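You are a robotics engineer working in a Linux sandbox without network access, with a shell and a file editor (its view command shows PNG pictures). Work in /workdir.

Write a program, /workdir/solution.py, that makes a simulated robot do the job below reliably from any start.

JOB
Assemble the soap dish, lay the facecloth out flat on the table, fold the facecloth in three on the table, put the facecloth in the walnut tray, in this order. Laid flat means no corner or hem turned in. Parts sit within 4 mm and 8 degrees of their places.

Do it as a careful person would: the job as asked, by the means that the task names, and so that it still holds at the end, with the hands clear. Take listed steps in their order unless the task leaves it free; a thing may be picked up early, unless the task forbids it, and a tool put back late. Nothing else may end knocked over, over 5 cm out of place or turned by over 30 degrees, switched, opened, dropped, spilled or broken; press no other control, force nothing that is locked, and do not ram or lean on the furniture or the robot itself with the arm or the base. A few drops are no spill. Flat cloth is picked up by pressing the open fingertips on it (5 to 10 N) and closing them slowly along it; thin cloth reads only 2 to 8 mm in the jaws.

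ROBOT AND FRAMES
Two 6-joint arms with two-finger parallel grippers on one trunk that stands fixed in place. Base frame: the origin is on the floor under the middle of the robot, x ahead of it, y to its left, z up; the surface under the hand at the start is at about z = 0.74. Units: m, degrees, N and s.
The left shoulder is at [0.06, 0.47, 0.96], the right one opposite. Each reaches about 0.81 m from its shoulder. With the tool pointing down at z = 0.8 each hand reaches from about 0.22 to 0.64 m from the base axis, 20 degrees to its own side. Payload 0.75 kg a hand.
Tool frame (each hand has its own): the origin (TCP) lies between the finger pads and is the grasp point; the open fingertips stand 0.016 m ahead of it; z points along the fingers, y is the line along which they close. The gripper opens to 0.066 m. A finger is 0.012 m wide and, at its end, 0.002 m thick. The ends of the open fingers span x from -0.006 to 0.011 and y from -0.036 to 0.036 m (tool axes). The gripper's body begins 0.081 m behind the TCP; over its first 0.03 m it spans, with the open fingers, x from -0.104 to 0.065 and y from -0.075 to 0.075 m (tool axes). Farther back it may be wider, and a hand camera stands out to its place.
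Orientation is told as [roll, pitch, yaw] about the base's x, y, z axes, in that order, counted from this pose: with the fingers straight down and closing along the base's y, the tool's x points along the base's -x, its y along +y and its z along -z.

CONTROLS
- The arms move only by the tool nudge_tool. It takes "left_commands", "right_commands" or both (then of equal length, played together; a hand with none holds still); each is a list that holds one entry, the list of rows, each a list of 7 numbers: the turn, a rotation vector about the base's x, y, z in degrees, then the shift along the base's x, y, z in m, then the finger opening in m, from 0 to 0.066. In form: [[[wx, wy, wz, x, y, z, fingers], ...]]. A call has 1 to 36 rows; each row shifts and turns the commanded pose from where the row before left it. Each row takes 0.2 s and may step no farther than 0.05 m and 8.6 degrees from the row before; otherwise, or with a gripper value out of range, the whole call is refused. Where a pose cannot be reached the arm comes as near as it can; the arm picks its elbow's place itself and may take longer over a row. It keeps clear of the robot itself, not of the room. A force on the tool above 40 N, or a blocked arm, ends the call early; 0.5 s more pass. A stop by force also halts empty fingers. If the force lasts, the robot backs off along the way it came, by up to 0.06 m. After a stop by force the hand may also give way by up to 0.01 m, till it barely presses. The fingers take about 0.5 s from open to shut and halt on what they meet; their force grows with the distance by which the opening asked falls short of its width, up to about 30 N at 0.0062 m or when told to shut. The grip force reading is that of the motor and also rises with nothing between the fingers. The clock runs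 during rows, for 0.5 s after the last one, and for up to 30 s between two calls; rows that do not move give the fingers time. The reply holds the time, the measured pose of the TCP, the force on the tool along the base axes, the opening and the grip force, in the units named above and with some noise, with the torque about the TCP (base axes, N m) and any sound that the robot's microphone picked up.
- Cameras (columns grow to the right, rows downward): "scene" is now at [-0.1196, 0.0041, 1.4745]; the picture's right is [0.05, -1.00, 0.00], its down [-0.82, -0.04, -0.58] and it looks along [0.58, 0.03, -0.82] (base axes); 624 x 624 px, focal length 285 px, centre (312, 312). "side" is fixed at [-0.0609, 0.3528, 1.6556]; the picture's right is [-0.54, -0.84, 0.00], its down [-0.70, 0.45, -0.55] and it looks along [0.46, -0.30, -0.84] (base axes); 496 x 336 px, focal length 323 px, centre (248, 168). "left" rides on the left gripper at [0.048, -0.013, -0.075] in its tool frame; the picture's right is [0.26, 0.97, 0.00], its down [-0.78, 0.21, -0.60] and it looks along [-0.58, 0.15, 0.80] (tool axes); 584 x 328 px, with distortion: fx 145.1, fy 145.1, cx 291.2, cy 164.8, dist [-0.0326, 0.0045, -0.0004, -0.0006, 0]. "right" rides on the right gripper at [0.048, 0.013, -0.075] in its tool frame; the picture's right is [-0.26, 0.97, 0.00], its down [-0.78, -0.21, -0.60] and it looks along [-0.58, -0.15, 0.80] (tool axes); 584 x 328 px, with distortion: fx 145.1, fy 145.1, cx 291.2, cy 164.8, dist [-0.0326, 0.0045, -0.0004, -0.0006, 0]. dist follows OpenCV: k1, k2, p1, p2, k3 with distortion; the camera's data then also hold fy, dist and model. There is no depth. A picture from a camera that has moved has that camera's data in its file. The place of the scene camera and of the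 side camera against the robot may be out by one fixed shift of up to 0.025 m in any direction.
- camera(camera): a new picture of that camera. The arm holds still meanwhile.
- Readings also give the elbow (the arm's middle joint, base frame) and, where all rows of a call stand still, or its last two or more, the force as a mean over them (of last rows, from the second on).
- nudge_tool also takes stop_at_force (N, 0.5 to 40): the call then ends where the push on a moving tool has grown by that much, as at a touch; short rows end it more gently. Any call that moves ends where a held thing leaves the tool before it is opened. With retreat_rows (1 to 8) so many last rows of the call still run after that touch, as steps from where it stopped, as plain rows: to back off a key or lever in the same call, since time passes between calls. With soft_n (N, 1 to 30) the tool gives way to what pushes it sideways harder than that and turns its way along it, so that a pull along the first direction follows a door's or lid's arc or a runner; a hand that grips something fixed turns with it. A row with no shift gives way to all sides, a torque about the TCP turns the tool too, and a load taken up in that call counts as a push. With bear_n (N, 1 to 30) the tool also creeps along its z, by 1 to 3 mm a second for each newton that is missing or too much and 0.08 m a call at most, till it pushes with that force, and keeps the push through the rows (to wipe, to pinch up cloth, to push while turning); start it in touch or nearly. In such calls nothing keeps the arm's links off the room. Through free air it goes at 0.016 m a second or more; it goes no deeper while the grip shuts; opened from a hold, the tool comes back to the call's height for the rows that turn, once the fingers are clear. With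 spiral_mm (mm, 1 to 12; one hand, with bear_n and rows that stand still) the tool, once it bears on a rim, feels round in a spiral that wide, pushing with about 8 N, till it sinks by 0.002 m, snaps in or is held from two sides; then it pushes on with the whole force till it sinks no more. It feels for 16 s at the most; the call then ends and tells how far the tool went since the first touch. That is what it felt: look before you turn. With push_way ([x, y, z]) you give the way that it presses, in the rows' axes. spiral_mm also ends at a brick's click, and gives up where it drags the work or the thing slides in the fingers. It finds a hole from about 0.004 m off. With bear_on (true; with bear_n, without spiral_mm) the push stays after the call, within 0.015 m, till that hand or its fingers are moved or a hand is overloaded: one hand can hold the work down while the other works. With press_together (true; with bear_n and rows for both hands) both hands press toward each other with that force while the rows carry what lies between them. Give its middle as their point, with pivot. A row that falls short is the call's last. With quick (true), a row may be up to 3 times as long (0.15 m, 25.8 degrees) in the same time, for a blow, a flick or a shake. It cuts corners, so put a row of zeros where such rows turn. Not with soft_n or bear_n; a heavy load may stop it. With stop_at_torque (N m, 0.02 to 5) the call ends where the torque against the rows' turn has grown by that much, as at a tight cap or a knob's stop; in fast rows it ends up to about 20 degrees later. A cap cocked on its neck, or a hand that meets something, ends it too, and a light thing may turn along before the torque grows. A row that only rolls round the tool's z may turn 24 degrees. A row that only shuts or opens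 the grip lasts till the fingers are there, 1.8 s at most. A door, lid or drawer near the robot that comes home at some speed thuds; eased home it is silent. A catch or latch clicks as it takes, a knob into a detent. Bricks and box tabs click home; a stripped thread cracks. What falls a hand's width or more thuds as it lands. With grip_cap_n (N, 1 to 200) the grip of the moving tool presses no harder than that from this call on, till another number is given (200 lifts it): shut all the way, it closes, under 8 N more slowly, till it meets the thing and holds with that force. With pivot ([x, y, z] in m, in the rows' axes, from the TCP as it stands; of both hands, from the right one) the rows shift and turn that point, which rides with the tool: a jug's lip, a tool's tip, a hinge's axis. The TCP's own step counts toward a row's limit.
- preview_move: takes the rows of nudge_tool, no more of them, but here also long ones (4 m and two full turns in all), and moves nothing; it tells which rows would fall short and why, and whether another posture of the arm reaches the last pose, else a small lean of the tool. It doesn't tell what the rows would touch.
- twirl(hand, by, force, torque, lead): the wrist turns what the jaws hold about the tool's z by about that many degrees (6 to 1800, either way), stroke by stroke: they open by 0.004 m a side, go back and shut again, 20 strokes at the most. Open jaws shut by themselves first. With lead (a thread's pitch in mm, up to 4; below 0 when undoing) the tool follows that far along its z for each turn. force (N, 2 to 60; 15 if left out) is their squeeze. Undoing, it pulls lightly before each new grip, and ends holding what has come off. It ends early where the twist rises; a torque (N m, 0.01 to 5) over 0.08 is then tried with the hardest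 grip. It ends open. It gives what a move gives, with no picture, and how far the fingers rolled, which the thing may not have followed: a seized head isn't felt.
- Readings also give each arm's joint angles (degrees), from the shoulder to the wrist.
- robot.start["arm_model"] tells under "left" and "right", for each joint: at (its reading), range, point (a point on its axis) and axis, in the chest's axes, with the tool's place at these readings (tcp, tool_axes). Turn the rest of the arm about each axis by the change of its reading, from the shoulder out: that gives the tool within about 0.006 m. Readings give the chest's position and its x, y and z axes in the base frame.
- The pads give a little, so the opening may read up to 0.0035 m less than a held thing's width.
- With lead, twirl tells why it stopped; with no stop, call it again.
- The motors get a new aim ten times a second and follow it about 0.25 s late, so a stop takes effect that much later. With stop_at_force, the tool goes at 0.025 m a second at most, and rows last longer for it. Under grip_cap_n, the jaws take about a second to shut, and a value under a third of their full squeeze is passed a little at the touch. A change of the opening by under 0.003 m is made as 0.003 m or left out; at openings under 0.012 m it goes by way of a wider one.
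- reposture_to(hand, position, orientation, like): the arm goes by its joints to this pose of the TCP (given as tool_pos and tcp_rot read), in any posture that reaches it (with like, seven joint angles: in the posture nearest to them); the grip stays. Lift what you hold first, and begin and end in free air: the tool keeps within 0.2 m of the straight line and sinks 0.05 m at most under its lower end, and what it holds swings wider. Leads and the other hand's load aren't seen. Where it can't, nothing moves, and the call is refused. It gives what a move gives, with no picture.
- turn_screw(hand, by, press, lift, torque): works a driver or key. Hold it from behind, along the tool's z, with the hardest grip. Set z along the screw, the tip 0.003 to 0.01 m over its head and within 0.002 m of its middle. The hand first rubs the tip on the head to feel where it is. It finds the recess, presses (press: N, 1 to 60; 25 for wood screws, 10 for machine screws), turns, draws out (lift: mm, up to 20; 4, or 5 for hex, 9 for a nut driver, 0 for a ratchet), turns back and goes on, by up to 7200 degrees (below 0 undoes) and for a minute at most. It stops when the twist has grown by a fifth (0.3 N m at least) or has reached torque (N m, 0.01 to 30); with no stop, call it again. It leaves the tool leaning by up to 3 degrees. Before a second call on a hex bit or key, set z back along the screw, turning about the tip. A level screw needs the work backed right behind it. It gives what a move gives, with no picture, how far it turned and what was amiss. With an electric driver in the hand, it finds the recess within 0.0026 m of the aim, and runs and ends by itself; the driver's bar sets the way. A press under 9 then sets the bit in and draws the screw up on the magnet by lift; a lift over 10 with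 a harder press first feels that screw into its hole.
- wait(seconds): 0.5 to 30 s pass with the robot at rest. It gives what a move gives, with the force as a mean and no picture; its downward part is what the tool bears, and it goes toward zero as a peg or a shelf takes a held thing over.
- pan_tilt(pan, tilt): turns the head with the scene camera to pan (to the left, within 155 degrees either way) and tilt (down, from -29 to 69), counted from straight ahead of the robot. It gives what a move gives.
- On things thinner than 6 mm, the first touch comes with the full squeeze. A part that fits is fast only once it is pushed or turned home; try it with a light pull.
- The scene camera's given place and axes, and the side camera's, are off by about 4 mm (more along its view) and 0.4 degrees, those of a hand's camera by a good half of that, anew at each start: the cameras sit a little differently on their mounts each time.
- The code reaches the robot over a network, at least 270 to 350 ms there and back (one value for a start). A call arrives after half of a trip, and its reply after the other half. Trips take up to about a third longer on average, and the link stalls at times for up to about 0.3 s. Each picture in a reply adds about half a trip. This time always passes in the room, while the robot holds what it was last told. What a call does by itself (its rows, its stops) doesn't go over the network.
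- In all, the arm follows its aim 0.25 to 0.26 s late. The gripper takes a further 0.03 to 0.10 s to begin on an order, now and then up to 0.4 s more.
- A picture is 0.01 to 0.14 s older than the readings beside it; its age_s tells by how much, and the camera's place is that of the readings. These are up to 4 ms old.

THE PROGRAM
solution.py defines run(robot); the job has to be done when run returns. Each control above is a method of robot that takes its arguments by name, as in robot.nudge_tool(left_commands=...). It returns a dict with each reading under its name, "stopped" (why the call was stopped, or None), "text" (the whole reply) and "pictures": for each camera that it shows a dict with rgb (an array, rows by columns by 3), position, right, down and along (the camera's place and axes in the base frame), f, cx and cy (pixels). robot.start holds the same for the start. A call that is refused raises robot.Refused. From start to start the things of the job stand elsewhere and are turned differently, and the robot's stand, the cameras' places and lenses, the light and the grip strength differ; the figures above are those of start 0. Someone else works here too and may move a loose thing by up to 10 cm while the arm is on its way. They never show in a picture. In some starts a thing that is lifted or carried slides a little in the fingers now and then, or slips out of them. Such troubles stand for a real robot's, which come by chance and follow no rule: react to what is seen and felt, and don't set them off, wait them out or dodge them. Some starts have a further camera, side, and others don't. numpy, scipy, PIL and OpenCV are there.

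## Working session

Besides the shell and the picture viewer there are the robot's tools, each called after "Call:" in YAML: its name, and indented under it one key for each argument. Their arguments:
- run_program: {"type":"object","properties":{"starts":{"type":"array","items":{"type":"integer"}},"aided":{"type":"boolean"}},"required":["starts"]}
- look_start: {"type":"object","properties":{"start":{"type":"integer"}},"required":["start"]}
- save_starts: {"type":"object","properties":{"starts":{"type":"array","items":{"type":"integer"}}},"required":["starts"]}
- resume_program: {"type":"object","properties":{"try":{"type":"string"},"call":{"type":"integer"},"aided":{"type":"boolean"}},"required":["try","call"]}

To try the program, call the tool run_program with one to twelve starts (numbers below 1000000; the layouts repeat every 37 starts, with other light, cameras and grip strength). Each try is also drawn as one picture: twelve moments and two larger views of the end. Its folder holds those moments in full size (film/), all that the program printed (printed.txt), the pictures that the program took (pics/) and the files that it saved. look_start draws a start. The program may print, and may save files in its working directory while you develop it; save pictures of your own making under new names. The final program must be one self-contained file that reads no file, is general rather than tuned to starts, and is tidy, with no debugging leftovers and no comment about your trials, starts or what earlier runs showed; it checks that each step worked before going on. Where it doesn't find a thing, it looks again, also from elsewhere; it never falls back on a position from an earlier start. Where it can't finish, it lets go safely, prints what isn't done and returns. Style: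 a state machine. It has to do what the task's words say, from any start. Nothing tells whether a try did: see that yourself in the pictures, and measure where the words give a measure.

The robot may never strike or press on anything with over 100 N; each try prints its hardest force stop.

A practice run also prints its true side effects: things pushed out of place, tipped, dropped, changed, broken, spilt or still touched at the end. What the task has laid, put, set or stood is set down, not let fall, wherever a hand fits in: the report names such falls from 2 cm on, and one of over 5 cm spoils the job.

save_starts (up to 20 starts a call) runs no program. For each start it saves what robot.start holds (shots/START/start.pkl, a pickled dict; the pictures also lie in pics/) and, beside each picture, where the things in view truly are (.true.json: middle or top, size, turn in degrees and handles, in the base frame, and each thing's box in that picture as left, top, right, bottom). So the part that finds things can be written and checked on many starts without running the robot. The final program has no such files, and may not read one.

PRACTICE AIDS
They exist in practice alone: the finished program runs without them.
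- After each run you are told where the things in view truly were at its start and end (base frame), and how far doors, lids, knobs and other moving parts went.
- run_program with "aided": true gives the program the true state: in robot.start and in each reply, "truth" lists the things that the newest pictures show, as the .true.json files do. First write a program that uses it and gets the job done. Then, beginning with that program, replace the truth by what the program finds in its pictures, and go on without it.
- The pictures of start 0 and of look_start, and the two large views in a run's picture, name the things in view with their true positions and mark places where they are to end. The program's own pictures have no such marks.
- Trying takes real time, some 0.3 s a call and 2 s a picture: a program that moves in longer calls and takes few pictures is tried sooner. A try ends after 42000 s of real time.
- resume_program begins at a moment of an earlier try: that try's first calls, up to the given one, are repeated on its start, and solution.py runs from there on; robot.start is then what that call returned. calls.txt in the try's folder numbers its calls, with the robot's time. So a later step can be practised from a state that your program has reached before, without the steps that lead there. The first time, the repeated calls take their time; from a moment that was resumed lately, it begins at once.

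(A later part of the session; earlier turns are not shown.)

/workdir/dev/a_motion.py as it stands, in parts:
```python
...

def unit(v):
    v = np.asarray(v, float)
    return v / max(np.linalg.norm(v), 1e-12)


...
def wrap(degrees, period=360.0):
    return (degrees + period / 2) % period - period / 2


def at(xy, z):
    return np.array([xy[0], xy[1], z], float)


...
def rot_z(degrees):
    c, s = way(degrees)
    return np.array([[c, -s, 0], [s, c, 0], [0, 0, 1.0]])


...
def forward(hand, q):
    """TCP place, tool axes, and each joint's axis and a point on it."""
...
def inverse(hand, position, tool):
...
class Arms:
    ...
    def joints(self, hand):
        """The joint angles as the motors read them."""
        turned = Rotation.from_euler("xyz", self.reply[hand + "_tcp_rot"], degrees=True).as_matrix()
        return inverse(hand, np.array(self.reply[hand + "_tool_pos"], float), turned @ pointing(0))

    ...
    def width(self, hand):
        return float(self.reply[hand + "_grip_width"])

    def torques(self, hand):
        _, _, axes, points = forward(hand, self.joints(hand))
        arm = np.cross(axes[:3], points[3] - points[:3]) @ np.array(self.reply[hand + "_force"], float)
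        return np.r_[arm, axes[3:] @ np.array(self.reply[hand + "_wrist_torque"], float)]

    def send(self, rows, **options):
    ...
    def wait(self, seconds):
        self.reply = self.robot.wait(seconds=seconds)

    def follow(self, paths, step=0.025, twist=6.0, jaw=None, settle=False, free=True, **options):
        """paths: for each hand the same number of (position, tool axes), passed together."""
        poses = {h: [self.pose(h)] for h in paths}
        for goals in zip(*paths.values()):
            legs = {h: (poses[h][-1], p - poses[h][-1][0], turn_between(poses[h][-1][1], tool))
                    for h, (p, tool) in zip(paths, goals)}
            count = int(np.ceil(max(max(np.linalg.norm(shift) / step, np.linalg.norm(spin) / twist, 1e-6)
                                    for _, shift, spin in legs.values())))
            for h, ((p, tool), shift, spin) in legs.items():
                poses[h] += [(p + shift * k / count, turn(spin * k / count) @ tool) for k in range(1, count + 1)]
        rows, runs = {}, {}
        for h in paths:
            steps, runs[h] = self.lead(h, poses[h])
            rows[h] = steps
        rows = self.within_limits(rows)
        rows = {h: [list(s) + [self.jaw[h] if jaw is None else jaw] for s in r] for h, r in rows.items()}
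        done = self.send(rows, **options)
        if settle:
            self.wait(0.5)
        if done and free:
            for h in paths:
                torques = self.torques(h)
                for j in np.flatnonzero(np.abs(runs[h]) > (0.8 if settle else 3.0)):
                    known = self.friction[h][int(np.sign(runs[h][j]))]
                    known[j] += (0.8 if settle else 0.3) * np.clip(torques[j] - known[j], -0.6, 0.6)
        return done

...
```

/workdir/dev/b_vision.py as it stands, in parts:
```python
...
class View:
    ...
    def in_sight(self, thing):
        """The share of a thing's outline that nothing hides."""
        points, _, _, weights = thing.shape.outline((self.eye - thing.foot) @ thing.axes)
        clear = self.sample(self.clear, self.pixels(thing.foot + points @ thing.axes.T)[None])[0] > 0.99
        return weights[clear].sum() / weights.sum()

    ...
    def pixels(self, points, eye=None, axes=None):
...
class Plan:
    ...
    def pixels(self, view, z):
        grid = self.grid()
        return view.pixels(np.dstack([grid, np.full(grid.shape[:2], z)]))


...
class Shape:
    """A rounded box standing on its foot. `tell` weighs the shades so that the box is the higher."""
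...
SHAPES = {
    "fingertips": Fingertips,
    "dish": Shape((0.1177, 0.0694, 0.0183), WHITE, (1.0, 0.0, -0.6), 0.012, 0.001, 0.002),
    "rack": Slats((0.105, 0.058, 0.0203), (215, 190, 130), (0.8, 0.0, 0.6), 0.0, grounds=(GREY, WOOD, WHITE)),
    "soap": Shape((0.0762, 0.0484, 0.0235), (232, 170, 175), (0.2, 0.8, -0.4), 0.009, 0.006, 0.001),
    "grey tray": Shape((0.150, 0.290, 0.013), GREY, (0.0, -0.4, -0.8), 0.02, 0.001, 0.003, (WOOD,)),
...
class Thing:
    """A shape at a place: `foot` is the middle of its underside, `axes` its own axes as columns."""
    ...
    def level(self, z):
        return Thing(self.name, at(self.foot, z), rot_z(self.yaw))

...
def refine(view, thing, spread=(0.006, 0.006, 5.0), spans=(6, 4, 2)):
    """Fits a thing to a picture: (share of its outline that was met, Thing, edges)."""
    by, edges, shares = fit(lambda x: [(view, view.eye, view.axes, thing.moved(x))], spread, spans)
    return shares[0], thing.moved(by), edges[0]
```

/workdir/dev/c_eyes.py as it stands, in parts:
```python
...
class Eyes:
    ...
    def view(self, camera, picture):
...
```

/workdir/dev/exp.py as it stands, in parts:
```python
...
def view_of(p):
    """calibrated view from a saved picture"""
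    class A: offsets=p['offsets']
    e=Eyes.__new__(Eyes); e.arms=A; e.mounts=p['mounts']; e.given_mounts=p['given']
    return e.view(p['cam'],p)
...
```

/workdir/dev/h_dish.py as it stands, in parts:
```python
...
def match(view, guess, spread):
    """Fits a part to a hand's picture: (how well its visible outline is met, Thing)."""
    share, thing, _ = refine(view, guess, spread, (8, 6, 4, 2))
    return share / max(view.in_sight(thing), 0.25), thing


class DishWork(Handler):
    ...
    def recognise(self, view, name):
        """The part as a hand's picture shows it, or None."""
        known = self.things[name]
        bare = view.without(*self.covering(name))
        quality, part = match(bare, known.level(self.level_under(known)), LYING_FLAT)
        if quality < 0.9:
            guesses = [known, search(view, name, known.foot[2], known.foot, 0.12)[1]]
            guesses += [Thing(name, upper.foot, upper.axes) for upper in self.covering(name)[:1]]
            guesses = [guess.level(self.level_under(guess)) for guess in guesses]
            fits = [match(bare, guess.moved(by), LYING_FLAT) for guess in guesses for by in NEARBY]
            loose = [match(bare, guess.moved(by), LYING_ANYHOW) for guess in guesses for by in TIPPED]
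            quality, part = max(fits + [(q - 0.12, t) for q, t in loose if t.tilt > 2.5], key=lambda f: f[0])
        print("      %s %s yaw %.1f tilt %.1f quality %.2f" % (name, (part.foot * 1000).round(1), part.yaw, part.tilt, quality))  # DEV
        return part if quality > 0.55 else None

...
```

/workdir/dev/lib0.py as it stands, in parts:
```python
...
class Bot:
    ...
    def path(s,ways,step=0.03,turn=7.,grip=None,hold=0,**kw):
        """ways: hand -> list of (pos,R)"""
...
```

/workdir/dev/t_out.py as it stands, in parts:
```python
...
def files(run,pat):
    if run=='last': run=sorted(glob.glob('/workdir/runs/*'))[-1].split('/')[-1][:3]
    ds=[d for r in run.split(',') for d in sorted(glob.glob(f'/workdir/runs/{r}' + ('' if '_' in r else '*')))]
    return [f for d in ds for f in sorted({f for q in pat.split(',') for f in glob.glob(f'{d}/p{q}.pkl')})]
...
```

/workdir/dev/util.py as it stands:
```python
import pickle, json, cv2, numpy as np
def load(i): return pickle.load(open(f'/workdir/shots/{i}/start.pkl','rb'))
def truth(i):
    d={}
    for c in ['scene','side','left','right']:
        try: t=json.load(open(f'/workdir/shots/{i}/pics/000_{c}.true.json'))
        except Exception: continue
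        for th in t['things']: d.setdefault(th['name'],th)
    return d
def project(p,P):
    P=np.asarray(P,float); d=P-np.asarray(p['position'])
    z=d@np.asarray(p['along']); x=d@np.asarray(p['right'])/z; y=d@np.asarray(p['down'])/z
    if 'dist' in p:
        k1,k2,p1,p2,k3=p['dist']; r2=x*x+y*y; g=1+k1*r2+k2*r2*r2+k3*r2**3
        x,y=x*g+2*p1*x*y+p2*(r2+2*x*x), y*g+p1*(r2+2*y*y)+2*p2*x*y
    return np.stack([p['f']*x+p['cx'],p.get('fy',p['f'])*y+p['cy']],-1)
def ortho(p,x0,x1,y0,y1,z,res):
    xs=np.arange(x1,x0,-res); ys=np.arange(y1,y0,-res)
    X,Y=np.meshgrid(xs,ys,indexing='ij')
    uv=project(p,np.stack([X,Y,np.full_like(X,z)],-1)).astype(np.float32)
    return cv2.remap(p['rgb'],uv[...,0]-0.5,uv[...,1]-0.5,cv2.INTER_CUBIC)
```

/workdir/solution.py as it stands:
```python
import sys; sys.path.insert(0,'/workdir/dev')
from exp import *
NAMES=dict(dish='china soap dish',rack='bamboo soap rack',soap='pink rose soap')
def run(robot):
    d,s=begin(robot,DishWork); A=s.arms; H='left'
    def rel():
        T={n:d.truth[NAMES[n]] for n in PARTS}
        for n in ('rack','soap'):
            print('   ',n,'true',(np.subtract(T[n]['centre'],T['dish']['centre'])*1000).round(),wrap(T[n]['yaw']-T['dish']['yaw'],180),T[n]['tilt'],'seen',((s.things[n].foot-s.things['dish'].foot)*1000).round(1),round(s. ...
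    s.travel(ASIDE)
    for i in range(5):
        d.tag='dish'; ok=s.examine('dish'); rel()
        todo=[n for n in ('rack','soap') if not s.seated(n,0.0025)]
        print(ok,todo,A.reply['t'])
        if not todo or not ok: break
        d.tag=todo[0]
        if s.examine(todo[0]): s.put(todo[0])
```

View /workdir/view/a.png

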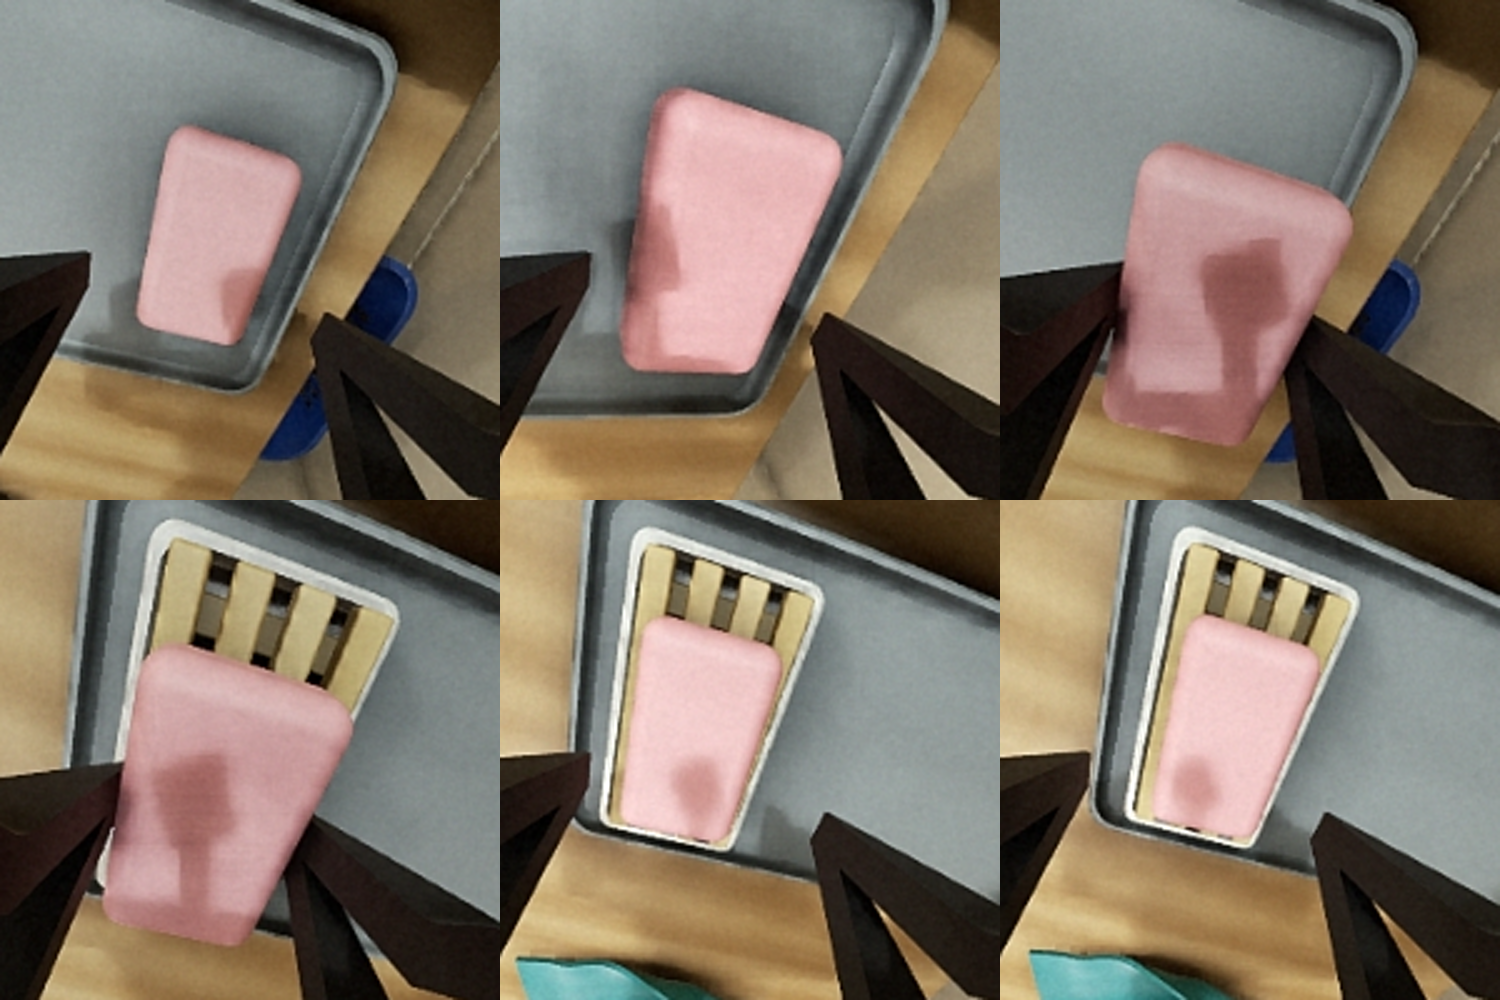

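```bash
cd /workdir; cat > dev/t_soap.py <<'E'
import sys,glob; sys.path.insert(0,'/workdir/dev')
from exp import *
from t_out import files
import b_vision
from scipy.optimize import minimize
NAMES=dict(dish='china soap dish',rack='bamboo soap rack',soap='pink rose soap')
data=[]
for f in files('026_start0,026_start11,026_start6','*left_soap,*left_dish'):
    p=pickle.load(open(f,'rb')); v=view_of(p); T=p['truth'][NAMES['soap']]; D=p['truth'][NAMES['dish']]
    if T['tilt']>0: continue
    off=at(p['things']['dish'].foot-D['centre'],0)
    t=Thing('soap',np.array(T['centre'])+off-[0,0,0.012],rot_z(T['yaw']+p['things']['dish'].yaw-D['yaw']))
    pos,tool=forward('left',v.joints+p['offsets']['left'])[:2]
    if np.linalg.norm((pos-t.foot)[:2])>0.02 or p['reading']['left_grip_width']<0.06: continue
    z=0.746 if t.foot[2]<0.76 else 0.7725
    data.append((v,t.level(z),f[-30:]))
print(len(data))
def ev(par,show=False):
    L,W,H,R=par; SHAPES['soap']=Shape((L,W,H),(232,170,175),(0.2,0.8,-0.4),0.009,R,0.0)
    tot=[];ds=[]
    for v,t,f in data:
        t=Thing('soap',t.foot,t.axes)
        sh,u,e=refine(v,t,(0.006,0.006,5,0.0003,0.1,0.1),(6,4,2))
        m=np.einsum('ij,ij->i',v.pixels(u.foot+e[0]@u.axes.T)-e[1],e[2])
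        tot.append(np.mean(np.minimum(m**2,4))); ds.append((u.foot-t.foot)*1000)
        if show: print(f,ds[-1].round(1),round(sh,2),round(tot[-1]**.5,2), m[np.abs(e[0][:,0])>0.034].mean().round(2),m[np.abs(e[0][:,1])>0.02].mean().round(2))
    if show: print(np.mean(ds,0),np.std(ds,0))
    return np.mean(tot)
print(ev((0.0762,0.0484,0.0235,0.006),True))
for R in (0.004,0.006,0.008):
    r=minimize(lambda x:ev((x[0]/1000,x[1]/1000,0.024,R)),[75,47],method='Nelder-Mead',options=dict(xatol=0.1,fatol=0.002,initial_simplex=[[75,47],[76,47],[75,48]]))
    print(R,r.x,r.fun)
    if R==0.006: ev((r.x[0]/1000,r.x[1]/1000,0.024,R),True)
E
python3 dev/t_soap.py
```

```text
30
/026_start0/p019_left_soap.pkl [-1.1 -0.4 -0. ] 0.71 0.94 0.82 0.7
/026_start0/p020_left_soap.pkl [-2.   0.6 -0. ] 0.56 1.41 1.53 1.19
/026_start0/p026_left_dish.pkl [-0.4  1.4 -0. ] 0.56 1.41 1.04 1.11
/026_start0/p027_left_soap.pkl [ 0.5  1.6 -0. ] 0.56 1.33 0.86 1.14
/026_start0/p028_left_soap.pkl [ 1.5 -0.7 -0. ] 0.48 1.33 0.65 1.35
/026_start0/p034_left_dish.pkl [ 1.   1.5 -0. ] 0.56 1.38 1.01 1.01
/026_start0/p035_left_soap.pkl [ 0.4  1.7 -0. ] 0.56 1.41 1.17 1.08
/026_start0/p036_left_soap.pkl [ 0.9  0.6 -0. ] 0.74 1.37 1.0 1.12
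026_start11/p028_left_soap.pkl [ 0.9 -0.2 -0. ] 0.61 0.96 0.72 0.78
026_start11/p029_left_soap.pkl [ 1.4 -0.  -0. ] 0.83 1.04 0.19 0.91
026_start11/p035_left_dish.pkl [-0.6  0.4 -0. ] 0.57 1.32 0.84 1.08
026_start11/p036_left_soap.pkl [-0.8 -0.7 -0. ] 0.75 1.14 0.9 0.76
026_start11/p037_left_soap.pkl [-0.2  1.4 -0. ] 0.6 1.19 0.39 1.02
026_start11/p043_left_dish.pkl [-0.2  1.4 -0. ] 0.62 1.19 0.02 1.1
026_start11/p044_left_soap.pkl [ 1.5  0.  -0. ] 0.74 1.1 -1.08 0.8
026_start11/p045_left_soap.pkl [-0.  -0.  -0.1] 0.64 1.0 0.3 1.03
026_start11/p051_left_dish.pkl [-0.1  0.3 -0. ] 0.48 1.22 -0.24 1.2
026_start11/p052_left_soap.pkl [-1.4  0.2 -0. ] 0.56 1.23 0.98 0.87
026_start11/p053_left_soap.pkl [-0.6  0.6 -0. ] 0.6 1.25 0.45 1.24
/026_start6/p018_left_soap.pkl [ 1.2  2.8 -0. ] 0.61 1.12 1.14 0.77
/026_start6/p019_left_soap.pkl [ 1.2  3.4 -0. ] 0.56 1.42 1.44 1.48
/026_start6/p025_left_dish.pkl [ 0.   1.5 -0. ] 0.56 1.25 0.42 1.03
/026_start6/p026_left_soap.pkl [-0.6  1.5 -0. ] 0.59 1.23 0.39 1.08
/026_start6/p027_left_soap.pkl [-0.5  0.8  0. ] 0.78 1.15 0.24 0.94
/026_start6/p033_left_dish.pkl [-0.6  1.6 -0. ] 0.54 1.29 0.38 1.05
/026_start6/p034_left_soap.pkl [-0.7  1.5 -0. ] 0.59 1.29 0.44 1.1
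/026_start6/p035_left_soap.pkl [-0.2  1.  -0. ] 0.55 1.31 0.46 1.42
/026_start6/p041_left_dish.pkl [ 0.2  1.3 -0. ] 0.63 1.17 0.35 1.06
/026_start6/p042_left_soap.pkl [-0.3  1.7 -0. ] 0.6 1.17 0.57 1.0
/026_start6/p043_left_soap.pkl [-0.3  1.6 -0. ] 0.59 1.3 0.65 1.21
[ 0.001  0.951 -0.015] [0.873 0.939 0.011]
1.5322789508552135
0.004 [77.522 45.348] 0.13505092307277045
0.006 [74.599 46.404] 0.16416676452440848
/026_start0/p019_left_soap.pkl [-0.7 -0.9  0. ] 1.0 0.2 0.09 -0.19
/026_start0/p020_left_soap.pkl [-1.3 -0.5 -0.1] 1.0 0.4 0.48 0.19
/026_start0/p026_left_dish.pkl [ 0.3  0.3 -0. ] 1.0 0.2 0.08 0.1
/026_start0/p027_left_soap.pkl [ 0.8  0.6 -0. ] 1.0 0.23 -0.03 0.14
/026_start0/p028_left_soap.pkl [ 1.7  0.4 -0. ] 0.92 0.47 -0.13 0.3
/026_start0/p034_left_dish.pkl [ 1.5  0.6 -0. ] 1.0 0.17 0.1 -0.0
/026_start0/p035_left_soap.pkl [ 1.   0.7 -0. ] 1.0 0.23 0.17 0.05
/026_start0/p036_left_soap.pkl [ 1.2  1.4 -0. ] 0.99 0.31 0.01 0.22
026_start11/p028_left_soap.pkl [ 1.1 -0.8  0. ] 1.0 0.21 -0.07 -0.11
026_start11/p029_left_soap.pkl [0.9 0.5 0.1] 0.98 0.49 -0.53 -0.18
026_start11/p035_left_dish.pkl [-0.1 -0.6 -0. ] 1.0 0.23 0.02 0.1
026_start11/p036_left_soap.pkl [-0.4  0.   0. ] 1.0 0.23 0.05 -0.14
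026_start11/p037_left_soap.pkl [ 0.   0.4 -0. ] 0.96 0.6 -0.53 0.14
026_start11/p043_left_dish.pkl [-0.6  0.4 -0. ] 0.98 0.4 -0.23 0.12
026_start11/p044_left_soap.pkl [-0.7  0.3  0. ] 0.94 0.42 -0.22 -0.14
026_start11/p045_left_soap.pkl [-0.2 -0.2  0. ] 0.93 0.45 -0.26 0.05
026_start11/p051_left_dish.pkl [-1.1 -0.5 -0. ] 0.94 0.45 -0.07 0.28
026_start11/p052_left_soap.pkl [-0.8 -0.5  0. ] 0.99 0.23 0.05 -0.06
026_start11/p053_left_soap.pkl [-0.4 -0.4 -0. ] 0.97 0.47 -0.43 0.11
/026_start6/p018_left_soap.pkl [ 1.1  1.9 -0. ] 0.99 0.42 0.46 -0.13
/026_start6/p019_left_soap.pkl [ 0.7  2.2 -0.1] 0.83 0.74 0.64 0.44
/026_start6/p025_left_dish.pkl [ 0.3  0.6 -0. ] 0.95 0.47 -0.33 0.1
/026_start6/p026_left_soap.pkl [-0.4  0.5 -0. ] 0.98 0.41 -0.24 0.13
/026_start6/p027_left_soap.pkl [-0.3  1.4  0. ] 0.97 0.47 -0.43 -0.09
/026_start6/p033_left_dish.pkl [-0.2  0.5 -0. ] 0.94 0.45 -0.26 0.08
/026_start6/p034_left_soap.pkl [-0.3  0.3 -0. ] 0.97 0.55 -0.44 0.12
/026_start6/p035_left_soap.pkl [-0.1 -0.1 -0.1] 0.98 0.44 -0.12 0.29
/026_start6/p041_left_dish.pkl [ 0.   0.3 -0. ] 0.97 0.34 -0.35 0.1
/026_start6/p042_left_soap.pkl [-0.4  0.7  0. ] 1.0 0.27 -0.21 0.04
/026_start6/p043_left_soap.pkl [-0.1  0.6 -0.1] 0.97 0.51 -0.24 0.17
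[ 0.086  0.342 -0.015] [0.779 0.72  0.031]
0.008 [75.528 47.166] 0.1925177342166071
```

```bash
cd /workdir; python3 - <<'E'
s=open('dev/b_vision.py').read()
s=s.replace('Shape((0.0762, 0.0484, 0.0235), (232, 170, 175), (0.2, 0.8, -0.4), 0.009, 0.006, 0.001)','Shape((0.0745, 0.0463, 0.024), (232, 170, 175), (0.2, 0.8, -0.4), 0.009, 0.0057)')
open('dev/b_vision.py','w').write(s)
s=open('dev/a_motion.py').read()
s=s.replace('''        done = self.send(rows, **options)
        if settle:
            self.wait(0.5)
''','''        before = {h: (self.joints(h), self.torques(h)) for h in paths}  # DEV
        done = self.send(rows, **options)
        if settle:
            self.wait(0.5)
        for h in paths:  # DEV
            LOG.append(dict(hand=h, q0=before[h][0], t0=before[h][1], q1=self.joints(h), t1=self.torques(h), goal=inverse(h, *poses[h][-1]) - self.offsets[h], run=runs[h], settle=settle, rise=self.friction[h][1].copy(), fall=self.friction[h][-1].copy(), width=self.width(h)))  # DEV
''')
s=s.replace('''def unit(v):''','''LOG = []  # DEV


def unit(v):''')
open('dev/a_motion.py','w').write(s)
s=open('dev/h_dish.py').read()
s=s.replace("quality, part = max(fits + [(q - 0.12, t) for q, t in loose if t.tilt > 2.5], key=lambda f: f[0])","quality, part = max(fits + [(q - 0.1, t) for q, t in loose if t.tilt > 2.5], key=lambda f: f[0])")
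s=s.replace("return share / max(view.in_sight(thing), 0.25), thing","return min(share / max(view.in_sight(thing), 0.25), 1.0), thing")
open('dev/h_dish.py','w').write(s)
E
cat >> solution.py <<'E'
    pickle.dump(LOG,open('log.pkl','wb'))
E
```

```text
(no output)
```

Call:
run_program:
  starts: [11,6]
  aided: true

```text
start 11: the program ran to its end; ended at 85 s after 65 calls; force stops 0; side effects: none; picture: runs/027_start11/film.png
truly, at the start (base frame, m): china soap dish middle [0.293, 0.243, 0.755], turned 2.0 degrees; bamboo soap rack middle [0.333, 0.325, 0.754], turned -2.0 degrees; pink rose soap middle [0.285, 0.431, 0.758], turned 2.0 degrees; facecloth middle [0.588, 0.295, 0.757], its own corners [[0.707, 0.278, 0.743], [0.597, 0.341, 0.743], [0.595, 0.371, 0.762], [0.503, 0.163, 0.743]], 36% lying open; table top [0.588, -0.128, 0.74], turned 90.0 degrees; walnut tray top [0.435, -0.373, 0.746], turned 83.0 degrees; grey soap tray middle [0.289, 0.331, 0.746], turned -88.0 degrees; walnut tray middle [0.435, -0.373, 0.753], turned -97.0 degrees
truly, at the end (base frame, m): china soap dish middle [0.293, 0.24, 0.755], turned 3.0 degrees; bamboo soap rack middle [0.292, 0.24, 0.762], turned 3.0 degrees; pink rose soap middle [0.293, 0.24, 0.785], turned 3.0 degrees; facecloth middle [0.588, 0.295, 0.757], its own corners [[0.707, 0.278, 0.743], [0.597, 0.341, 0.743], [0.595, 0.371, 0.762], [0.503, 0.163, 0.743]], 36% lying open; table top [0.588, -0.128, 0.74], turned 90.0 degrees; walnut tray top [0.435, -0.373, 0.746], turned 83.0 degrees; grey soap tray middle [0.289, 0.331, 0.746], turned -88.0 degrees
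      dish [294.1 242.6 746.3] yaw 2.2 tilt 0.1 quality 1.00
    rack true [40. 82. -1.] -4.0 4 seen [41.4 80.7 -0.3] -5.2
    soap true [ -8. 188.   3.] 0.0 0 seen [ -6.2 187.9  -0.3] 0.1
True ['rack', 'soap'] 10.7
      rack [334.2 323.6 744.7] yaw -2.4 tilt 3.8 quality 0.90
      rack [334.2 323.4 744.5] yaw -2.3 tilt 4.1 quality 0.90
      off [-1.8  1.3  0.1]
      off [-0.4  1.1 -1.6] held [ 2.7  0.2 28.9] tilt 4.1 q 0.95
      off [-1.9  2.5 -2.9] held [ 2.9  0.6 28.8] tilt 11.1 q 0.76
      off [ 0.3 -0.3 -0.9] held [ 3.   0.7 28.8] tilt 9.7 q 0.75
      dish again [-0.4  0.1  0. ] 0.34 of 0.34
      off [-0.3  0.7  0.4] held [ 3.1  0.9 29. ] tilt 9.9 q 0.86
      off [ 1.  -1.3  1.2] held [ 2.7  0.4 28.9] tilt 10.0 q 0.86
      off [-1.  -1.6  0.4] held [ 2.9  0.3 28.8] tilt 0.3 q 0.96
      rack [292.7 239.3 752.7] yaw 3.0 tilt 0.1 quality 0.99
      dish [293.8 238.6 746. ] yaw 2.5 tilt 0.0 quality 1.00
    rack true [-1.  0.  7.] 0.0 0 seen [-1.1  0.7  6.7] 0.4
    soap true [ -8. 191.   3.] -1.0 0 seen [ -5.9 191.9  -0. ] -0.2
True ['soap'] 49.3
      soap [286.9 429.9 746. ] yaw 1.9 tilt 0.0 quality 1.00
      soap [287.2 429.9 746.1] yaw 2.1 tilt 0.0 quality 1.00
      off [-0.5 -0.4  0.7]
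      off [ 1.1 -1.   1.2] held [ 3.1  0.7 25.4] tilt 0.7 q 1.00
      off [-2.4  2.4 -2.9] held [ 3.3  0.8 25.4] tilt 0.9 q 1.00
      off [ 0.8 -0.3 -2. ] held [ 3.6  0.8 25.3] tilt 1.0 q 1.00
      dish again [ 0.2 -0.1 -0. ] 0.35 of 0.35
      off [ 1.9 -1.3  1.1] held [ 3.5  0.8 25.5] tilt 0.5 q 0.97
      off [0.9 0.9 1.4] held [ 3.4  0.8 25.3] tilt 1.0 q 1.00
      soap [294.5 239.3 771.9] yaw 2.7 tilt 0.0 quality 1.00
      rack [293.3 239.1 751.7] yaw 2.9 tilt 0.0 quality 0.93
      dish [294.4 238.6 746. ] yaw 2.5 tilt 0.0 quality 1.00
    rack true [-1.  0.  7.] 0.0 0 seen [-1.1  0.5  5.7] 0.4
    soap true [ 0.  0. 30.] 0.0 0 seen [ 0.2  0.6 25.8] 0.2
True [] 84.5

start 6: the program ran to its end; ended at 112 s after 84 calls; force stops 0; side effects: none; picture: runs/027_start6/film.png
truly, at the start (base frame, m): china soap dish middle [0.294, 0.104, 0.755], turned -7.0 degrees; bamboo soap rack middle [0.307, 0.203, 0.756], turned -7.0 degrees; pink rose soap middle [0.296, 0.29, 0.758], turned 129.0 degrees; facecloth middle [0.548, 0.168, 0.758], its own corners [[0.664, 0.18, 0.746], [0.544, 0.222, 0.743], [0.546, 0.239, 0.763], [0.504, 0.015, 0.743]], 34% lying open; table top [0.588, -0.229, 0.74], turned 90.0 degrees; walnut tray top [0.411, -0.438, 0.746], turned 76.0 degrees; grey soap tray middle [0.305, 0.192, 0.746], turned -97.0 degrees; walnut tray middle [0.411, -0.438, 0.753], turned -104.0 degrees
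truly, at the end (base frame, m): china soap dish middle [0.294, 0.102, 0.755], turned -7.0 degrees; bamboo soap rack middle [0.292, 0.102, 0.762], turned -7.0 degrees; pink rose soap middle [0.291, 0.101, 0.785], turned 172.0 degrees; facecloth middle [0.548, 0.168, 0.758], its own corners [[0.664, 0.18, 0.746], [0.544, 0.222, 0.743], [0.546, 0.239, 0.763], [0.504, 0.015, 0.743]], 34% lying open; table top [0.588, -0.229, 0.74], turned 90.0 degrees; walnut tray top [0.411, -0.438, 0.746], turned 76.0 degrees; grey soap tray middle [0.306, 0.192, 0.746], turned -98.0 degrees; walnut tray middle [0.411, -0.438, 0.753], turned -104.0 degrees
      dish [290.5 102.4 746.2] yaw -7.1 tilt 0.0 quality 1.00
    rack true [13. 99.  1.] 0.0 0 seen [ 13.1 100.2  -0.2] -0.0
    soap true [  2. 186.   3.] -44.0 0 seen [  2.2 187.3  -0.2] -43.9
True ['rack', 'soap'] 11.6
      rack [304.  201.9 746.3] yaw -7.1 tilt 0.1 quality 0.99
      rack [304.  201.6 746.1] yaw -7.1 tilt 0.1 quality 1.00
      off [-0.5 -0.1  2.1]
      off [ 5.4 -4.7  1.1] held [ 4.1  0.2 29.3] tilt 1.0 q 0.86
      off [-1.3  1.9 -2.3] held [ 4.5  0.3 29.1] tilt 10.4 q 0.83
      off [-0.1 -2.2  0.1] held [ 4.6 -0.1 28.9] tilt 9.4 q 0.84
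      dish again [-0.5 -0.1  0. ] 0.34 of 0.34
      off [ 1.3 -0.2  0.5] held [ 4.3  0.3 29.3] tilt 9.9 q 0.82
      off [ 0.  -2.   2.4] held [ 4.3 -0.2 29.3] tilt 10.1 q 0.78
      off [-2.  -0.2 -0.3] held [ 4.3  0.  29.2] tilt 0.3 q 0.94
      rack [288.3 100.9 752.4] yaw -6.8 tilt 0.0 quality 0.99
      dish [290.4  99.6 746. ] yaw -6.8 tilt 0.0 quality 1.00
    rack true [-2.  1.  7.] 0.0 0 seen [-2.1  1.3  6.3] -0.0
    soap true [  2. 189.   3.] -44.0 0 seen [  2.4 190.1  -0. ] -44.2
True ['soap'] 47.2
      soap [293.7 289.7 746. ] yaw -51.4 tilt 0.0 quality 1.00
      soap [293.9 289.6 745.1] yaw -51.0 tilt 0.0 quality 0.96
      off [-0.4  0.3 -0.2]
      rack [288.2 101.  752.3] yaw -6.9 tilt 0.0 quality 0.99
      dish [290.3  99.7 746. ] yaw -6.8 tilt 0.0 quality 1.00
    rack true [-2.  1.  7.] 0.0 0 seen [-2.1  1.3  6.3] -0.1
    soap true [  0. 189.   3.] -58.0 0 seen [  9.  185.1  45.3] -44.0
True ['soap'] 70.8
      soap [291.7 289.9 745.9] yaw -62.8 tilt 0.0 quality 0.89
      soap [291.6 289.4 745.9] yaw -64.5 tilt 0.0 quality 1.00
      soap [292.3 289.2 744.8] yaw -64.5 tilt 0.0 quality 0.91
      off [ 1.1 -2.5  1.4]
      off [ 2.4 -2.2  0.7] held [ 8.5 -0.4 26.5] tilt 4.7 q 1.00
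      off [ 0.3  3.3 -5.4] held [ 8.3 -0.6 26.5] tilt 3.5 q 1.00
      off [-2.3  4.8 -6.9] held [ 8.4 -0.2 26.6] tilt 2.2 q 1.00
      dish again [ 0.2  0.4 -0. ] 0.35 of 0.35
      off [ 0.4  0.9 -0.2] held [ 8.6  0.  26.8] tilt 0.9 q 1.00
      off [-0.9 -0.9  1.2] held [ 8.1  0.1 27.1] tilt 0.1 q 1.00
      soap [287.7  99.5 772.2] yaw -7.5 tilt 0.0 quality 0.97
      rack [288.2 100.3 752.1] yaw -6.8 tilt 0.0 quality 1.00
      dish [290.5 100.2 746.3] yaw -7.1 tilt 0.0 quality 0.97
    rack true [-2.  0.  7.] 0.0 0 seen [-2.3  0.1  5.8] 0.4
    soap true [-3. -1. 30.] -1.0 0 seen [-2.8 -0.7 25.9] -0.4
True [] 111.2
```

```bash
cd /workdir; sed -n '38,50p' runs/027_start6/calls.txt | cut -c1-260; python3 - <<'E'
import sys; sys.path.insert(0,'dev')
from exp import *
np.set_printoptions(precision=2,suppress=True,linewidth=220,sign=' ',floatmode='fixed')
for r in ('027_start6','027_start11'):
  for e in pickle.load(open(f'runs/{r}/log.pkl','rb')):
    if e['hand']=='left' and e['settle']:
        k=[0,1,2,4]
        print('run',e['run'][k],'err',wrap(e['q1']-e['goal'])[k],'t0',e['t0'][k],'t1',e['t1'][k],'exp',np.where(e['run']>0,e['rise'],e['fall'])[k],e['width'])
  print()
E
```

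```text
38 51.3 s wait
39 51.6 s camera
40 53.4 s nudge_tool
41 54.6 s wait
42 54.9 s camera
43 56.7 s nudge_tool
44 58.0 s wait
45 59.9 s nudge_tool
46 62.2 s nudge_tool
47 63.5 s wait
48 65.5 s nudge_tool
49 66.9 s nudge_tool
50 69.5 s nudge_tool
run [-105.87   53.47  -36.43    2.11] err [-0.37 -0.08  0.59 -0.03] t0 [ 0.03 -0.94  1.56  0.08] t1 [ 0.30 -1.23  2.02 -0.33] exp [ 0.32 -1.42  1.72 -0.27] 0.0661
run [ 10.50 -10.25  17.43  -7.66] err [-0.28  0.42  0.11  0.06] t0 [ 0.30 -1.23  2.02 -0.33] t1 [-0.51  2.65 -1.46  0.31] exp [-0.11  2.60 -1.55  0.31] 0.0661
run [ 0.24  4.04  0.71 -5.42] err [-0.11 -0.26  0.08 -0.00] t0 [-0.51  2.65 -1.46  0.31] t1 [-0.24 -2.07 -1.50  0.31] exp [-0.43 -1.27 -1.48  0.31] 0.0661
run [ 0.05  2.71  0.07 -2.60] err [ 0.04 -0.44  0.20  0.05] t0 [-0.24 -2.07 -1.50  0.31] t1 [-0.20 -1.51 -1.77  0.33] exp [-0.43 -1.75 -1.48  0.31] 0.0661
run [ 0.00 -5.01 -0.72  5.73] err [ 0.05  0.32 -0.90 -0.35] t0 [-0.24 -2.28 -1.95 -0.11] t1 [-0.54  3.46  2.32 -0.32] exp [ 0.31  2.64  1.96 -0.32] 0.0569
run [-13.14  14.36 -24.91  19.74] err [-0.06  0.29  0.14  0.03] t0 [-0.54  3.46  2.32 -0.32] t1 [ 0.61 -1.73  2.08 -0.35] exp [ 0.31 -1.55  1.96 -0.32] 0.0569
run [ 0.01  0.51  0.06 -1.08] err [-0.03  0.09 -0.20 -0.15] t0 [ 0.61 -1.73  2.08 -0.35] t1 [ 0.11 -2.21  0.60  0.34] exp [-0.43 -1.70 -1.48  0.32] 0.0569
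run [-0.07  1.03  0.27 -0.81] err [ 0.06 -0.19  0.11 -0.30] t0 [ 0.11 -2.21  0.60  0.34] t1 [-0.18 -2.00 -1.60  0.30] exp [ 0.55 -1.70 -1.48  0.33] 0.0569
run [-0.43  1.01 -1.57  0.93] err [-0.17  0.06 -0.65  0.80] t0 [-0.18 -2.00 -1.60  0.30] t1 [ 0.48 -1.25  2.36 -0.28] exp [ 0.55 -1.94  2.05 -0.34] 0.0569
run [  3.35  -3.80   9.55 -13.95] err [-0.24 -0.21  0.52 -0.60] t0 [ 0.48 -1.25  2.36 -0.28] t1 [-0.77  1.95 -1.79  0.29] exp [-0.43  3.12 -1.48  0.31] 0.0569
run [ 0.32 -1.17  0.72  0.79] err [ 0.04  0.11  0.94 -0.41] t0 [-0.67  3.52  2.42 -0.31] t1 [-0.08  3.26 -0.83 -0.28] exp [-0.71  2.82 -1.73 -0.29] 0.0661
run [ 19.47 -19.38  32.18 -13.43] err [ 0.83 -1.01 -0.12  0.87] t0 [-0.08  3.26 -0.83 -0.28] t1 [-0.60  1.96 -1.17  0.12] exp [-0.71  3.17 -1.73  0.30] 0.0661
run [-0.73  6.96  1.04 -7.72] err [ 0.03 -0.37  0.27  0.07] t0 [-0.60  1.96 -1.17  0.12] t1 [ 0.07 -1.47 -1.34  0.31] exp [ 0.55 -1.46 -1.28  0.16] 0.0661
run [-0.01  3.52 -0.12 -3.34] err [-0.13  0.05 -0.02  0.14] t0 [ 0.07 -1.47 -1.34  0.31] t1 [ 0.24 -1.47  0.95  0.33] exp [ 0.55 -1.46  2.30  0.28] 0.0661
run [ 0.00 -7.46 -0.92  8.39] err [ 0.02 -0.02 -1.26  0.70] t0 [ 0.16 -2.63 -0.83  0.71] t1 [ 0.17 -0.20 -0.75  0.31] exp [ 0.55  2.69  2.30 -0.29] 0.0
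run [-19.85  23.24 -30.45   8.09] err [-0.43  0.43 -0.22  0.56] t0 [ 0.06  2.80  2.61 -0.33] t1 [ 0.31 -1.40  1.88 -0.33] exp [ 0.55 -1.47  2.30 -0.30] 0.0661
run [ 20.17 -25.56  29.53   0.35] err [ 0.10  0.03 -0.32  0.98] t0 [ 0.31 -1.40  1.88 -0.33] t1 [-0.23  2.65 -1.19 -0.30] exp [-0.62  2.72 -1.33 -0.32] 0.0661
run [ -0.39   5.22   5.00 -10.92] err [ 0.47 -0.20 -0.17  0.16] t0 [-0.23  2.65 -1.19 -0.30] t1 [ 0.11 -1.55 -1.90  0.35] exp [ 0.35 -1.41 -1.22  0.32] 0.0661
run [-0.59  6.13  1.20 -7.09] err [ 0.44  0.01  0.34 -0.48] t0 [ 0.11 -1.55 -1.90  0.35] t1 [ 0.15 -1.75 -1.88  0.32] exp [ 0.35 -1.53 -1.70  0.34] 0.0661
run [-0.37  3.25 -0.28 -2.81] err [-0.28 -0.12 -0.28  0.07] t0 [ 0.15 -1.75 -1.88  0.32] t1 [-0.11 -1.63  0.94  0.33] exp [ 0.35 -1.70  1.97  0.33] 0.0661
run [ 0.00 -7.49 -0.97  8.46] err [-0.20  0.32 -0.80  0.66] t0 [-0.00 -1.72  0.86  0.05] t1 [ 0.33  3.20  2.22 -0.36] exp [ 0.35  2.66  1.97 -0.32] 0.0452
run [-20.88  20.85 -35.75  18.16] err [-0.31  0.94 -0.33  0.68] t0 [ 0.33  3.20  2.22 -0.36] t1 [ 0.49 -0.88  2.18 -0.30] exp [ 0.35 -1.65  2.17 -0.35] 0.0452
run [ 1.24 -0.82  1.41 -2.75] err [ 0.04  0.40  0.91 -0.71] t0 [ 0.49 -0.88  2.18 -0.30] t1 [-0.31  3.22 -1.38  0.31] exp [-0.31  3.10 -1.84  0.33] 0.0452
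run [ 0.46 -0.60  0.57 -1.94] err [ 0.17  0.08 -0.12  0.23] t0 [-0.31  3.22 -1.38  0.31] t1 [-0.74  3.54 -1.33  0.35] exp [-0.31  3.20 -1.48  0.31] 0.0452
run [ 0.37  0.44  0.09 -0.69] err [-0.38 -0.34  0.25 -0.19] t0 [-0.74  3.54 -1.33  0.35] t1 [ 0.33 -1.34 -1.52  0.31] exp [-0.31 -1.17 -1.48  0.34] 0.0452
run [ 0.23 -2.11  0.68  1.20] err [ 0.17  0.01  0.45  0.25] t0 [ 0.21  3.55  2.51 -0.30] t1 [-0.31  3.09 -0.84 -0.32] exp [-0.31  3.30 -1.48 -0.31] 0.0661

run [-91.59  36.34 -13.34 -44.54] err [ 0.29  0.38  0.31 -0.36] t0 [ 0.01 -0.83  1.84 -0.04] t1 [ 0.31 -1.41  1.21  0.31] exp [ 0.29 -1.31  1.59  0.35] 0.066
run [15.61 -2.37  2.85 -0.81] err [-0.27 -0.59  0.68 -0.26] t0 [ 0.31 -1.41  1.21  0.31] t1 [ 0.02  2.08 -1.29  0.16] exp [-0.16  2.28 -1.69  0.32] 0.066
run [ 1.52  7.38 -2.59 -1.20] err [ 0.04  0.19 -0.41  0.10] t0 [ 0.02  2.08 -1.29  0.16] t1 [-0.22 -1.74  1.01  0.20] exp [-0.02 -1.39  1.29  0.19] 0.066
run [ 0.01  2.53  0.60 -2.75] err [-0.04 -0.27  0.49 -0.22] t0 [-0.22 -1.74  1.01  0.20] t1 [ 0.15 -1.69 -1.15  0.30] exp [-0.18 -1.67 -1.37  0.20] 0.066
run [ 0.00 -5.88 -0.76  6.63] err [ 0.12  0.47 -0.16  0.07] t0 [-0.45 -1.16  0.38 -0.36] t1 [ 0.13  2.58  1.83 -0.31] exp [ 0.31  2.12  1.07 -0.22] 0.0568
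run [-21.27   3.68  -6.08   6.34] err [-0.33  0.43  0.27 -0.09] t0 [ 0.13  2.58  1.83 -0.31] t1 [ 0.60 -0.90  1.92 -0.32] exp [ 0.31 -1.69  1.07 -0.29] 0.0568
run [ 0.39  0.48  0.13 -1.54] err [ 0.09  0.03  0.14 -0.46] t0 [ 0.60 -0.90  1.92 -0.32] t1 [-0.47 -1.35 -1.22  0.32] exp [-0.18 -1.21 -1.37  0.28] 0.0568
run [-0.15  1.29  0.10 -1.13] err [-0.09 -0.14  0.12  0.03] t0 [-0.47 -1.35 -1.22  0.32] t1 [ 0.13 -1.73 -1.58  0.34] exp [ 0.54 -1.21 -1.37  0.31] 0.0568
run [-0.55  1.00 -1.41  0.65] err [ 0.04  0.03 -0.40  0.51] t0 [ 0.13 -1.73 -1.58  0.34] t1 [ 0.73 -1.49  1.78 -0.22] exp [ 0.54 -1.63  1.55 -0.31] 0.0568
run [  4.22  -2.70   7.55 -13.03] err [-0.02 -0.11  0.10 -0.20] t0 [ 0.73 -1.49  1.78 -0.22] t1 [-0.51  1.18 -1.33  0.35] exp [-0.18  2.49 -1.37  0.33] 0.0568
run [ 0.40 -1.15 -0.31  1.93] err [ 0.07 -0.08 -0.03 -0.17] t0 [-0.14  2.67  1.96 -0.33] t1 [-0.43  2.74  1.22 -0.30] exp [-0.45  2.19  1.73 -0.32] 0.066
run [ 33.94 -12.81  19.98  -6.88] err [-0.02 -0.21  0.02  0.25] t0 [-0.43  2.74  1.22 -0.30] t1 [-0.40  1.70 -1.50  0.32] exp [-0.45  2.63 -1.34  0.34] 0.066
run [-0.16  7.48  1.43 -8.96] err [ 0.24 -0.35  0.02  0.35] t0 [-0.40  1.70 -1.50  0.32] t1 [-0.34 -1.23 -1.16  0.33] exp [ 0.54 -1.52 -1.46  0.33] 0.066
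run [-0.23  4.11  0.19 -4.33] err [-0.10 -0.14 -0.04  0.33] t0 [-0.34 -1.23 -1.16  0.33] t1 [ 0.26 -1.49 -1.23  0.36] exp [ 0.54 -1.29 -1.22  0.33] 0.066
run [ 0.00 -9.25 -1.11 10.36] err [-0.16 -0.47  0.13 -0.22] t0 [ 0.30 -1.65 -0.16 -0.12] t1 [-0.16  2.45  1.86 -0.38] exp [ 0.54  2.15  1.73 -0.30] 0.0452
run [-33.99  13.75 -20.58   7.27] err [-0.13  0.38  0.17  0.15] t0 [-0.16  2.45  1.86 -0.38] t1 [ 0.23 -0.53  2.33 -0.30] exp [ 0.54 -1.45  1.84 -0.36] 0.0452
run [ 0.52  0.71 -0.28 -0.85] err [-0.10  0.51 -0.24 -0.19] t0 [ 0.23 -0.53  2.33 -0.30] t1 [-0.32 -1.11  1.42  0.34] exp [-0.41 -0.97  2.24  0.36] 0.0452
run [ 0.51  0.61 -0.12 -0.03] err [ 0.10 -0.23 -0.02 -0.32] t0 [-0.32 -1.11  1.42  0.34] t1 [-0.44 -1.35  1.36  0.33] exp [-0.41 -0.97  2.24  0.34] 0.0452
run [-0.25  0.68  0.34 -0.67] err [ 0.14 -0.12 -0.15  0.39] t0 [-0.44 -1.35  1.36  0.33] t1 [ 0.45 -2.66 -2.40  0.29] exp [ 0.29 -0.97 -1.22  0.34] 0.0452
run [-0.49 -2.94  0.24  2.33] err [-0.17 -0.20  0.33  0.08] t0 [-0.23  2.41  2.00 -0.33] t1 [ 0.18  2.65 -0.88 -0.29] exp [ 0.29  2.40 -1.22 -0.32] 0.066
```

```bash
cd /workdir; python3 - <<'E'
import sys; sys.path.insert(0,'dev')
from exp import *
np.set_printoptions(precision=2,suppress=True,linewidth=220,sign=' ',floatmode='fixed')
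for r in ('027_start6','027_start11'):
  L=[e for e in pickle.load(open(f'runs/{r}/log.pkl','rb')) if e['hand']=='left' and e['settle']]
  for j in range(6):
    E=[e for e in L if abs(e['run'][j])>0.5 and abs(wrap(e['goal']-e['q0'])[j])<12]
    y=np.array([wrap(e['q1']-e['goal'])[j]+JOINT_GIVE[j]*((e['rise'] if e['run'][j]>0 else e['fall'])[j]-e['t0'][j]) for e in E])
    X=np.array([e['t1']-e['t0'] for e in E]); x=X[:,j]
    g=x@y/(x@x); print(r,j,len(E),'give %.2f (%.2f) resid %.2f'%(g,JOINT_GIVE[j],np.std(y-g*x)),(y-g*x))
E
sed -n 1,3p runs/027_start6/calls.txt; ls runs/027_start6/pics | head -80 | tr '\n' ' '
```

```text
027_start6 0 5 give 0.51 (0.40) resid 0.19 [-0.03  0.03  0.14  0.52  0.13]
027_start6 1 19 give 0.50 (0.45) resid 0.35 [ 0.20  0.33 -0.57 -0.33  0.34 -0.07 -0.29  0.16 -0.08 -0.20  0.05  1.16  0.07  0.12 -0.16 -0.16  0.14 -0.09  0.13]
027_start6 2 14 give 0.19 (0.38) resid 0.30 [ 0.56  0.08 -0.24 -0.02 -0.14 -0.01  0.26 -0.08 -0.05  0.42 -0.64  0.08 -0.17 -0.42]
027_start6 3 12 give 3.04 (2.50) resid 0.32 [ 0.71  0.12  0.47  0.22 -0.06 -0.14  0.18  0.85  0.07 -0.19  0.43  0.01]
027_start6 4 20 give 0.99 (1.40) resid 0.33 [ 0.33 -0.01  0.03 -0.44  0.11 -0.27  0.47 -0.43 -0.07  0.08 -0.31  0.60  0.39 -0.47  0.06  0.54 -0.43  0.20 -0.16  0.25]
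027_start6 5 13 give -0.40 (2.50) resid 0.48 [-0.27  0.33 -0.35 -0.40  0.16  0.84 -0.25  0.50  0.75  0.23 -0.51  0.22 -0.76]
027_start11 0 5 give 0.34 (0.40) resid 0.10 [ 0.11  0.00  0.05 -0.17  0.11]
027_start11 1 16 give 0.41 (0.45) resid 0.37 [-0.37  0.20 -0.26  0.41 -0.07  0.08 -0.02  0.59 -0.33 -0.60 -0.06 -0.45  0.55 -0.07  0.59 -0.30]
027_start11 2 9 give 0.26 (0.38) resid 0.20 [ 0.22 -0.02  0.14 -0.27 -0.05 -0.08 -0.30 -0.06  0.33]
027_start11 3 13 give 0.65 (2.50) resid 0.41 [ 0.49 -0.64  0.14  0.29  0.63  0.20 -0.45  0.27 -0.56  0.47  0.46 -0.14  0.37]
027_start11 4 17 give 1.11 (1.40) resid 0.24 [-0.08  0.09 -0.34  0.20 -0.05 -0.33 -0.00  0.22 -0.20  0.46  0.34  0.30 -0.19  0.09  0.02  0.45  0.05]
027_start11 5 10 give 1.71 (2.50) resid 0.45 [ 0.30 -0.27 -0.10 -0.27 -0.32  0.36 -1.06  0.32  0.61  0.03]
1 5.1 s nudge_tool
2 10.3 s nudge_tool
3 11.6 s wait
000_left.json 000_left.png 000_right.json 000_right.png 000_scene.json 000_scene.png 000_side.json 000_side.png 006_left.json 006_left.png 009_left.json 009_left.png 013_left.json 013_left.png 020_left.json 020_left.png 024_left.json 024_left.png 027_left.json 027_left.png 031_left.json 031_left.png 034_left.json 034_left.png 038_left.json 038_left.png 044_left.json 044_left.png 048_left.json 048_left.png 051_left.json 051_left.png 064_left.json 064_left.png 068_left.json 068_left.png 071_left.json 071_left.png 075_left.json 075_left.png 082_left.json 082_left.png 086_left.json 086_left.png 089_left.json 089_left.png 093_left.json 093_left.png 096_left.json 096_left.png 102_left.json 102_left.png 
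```

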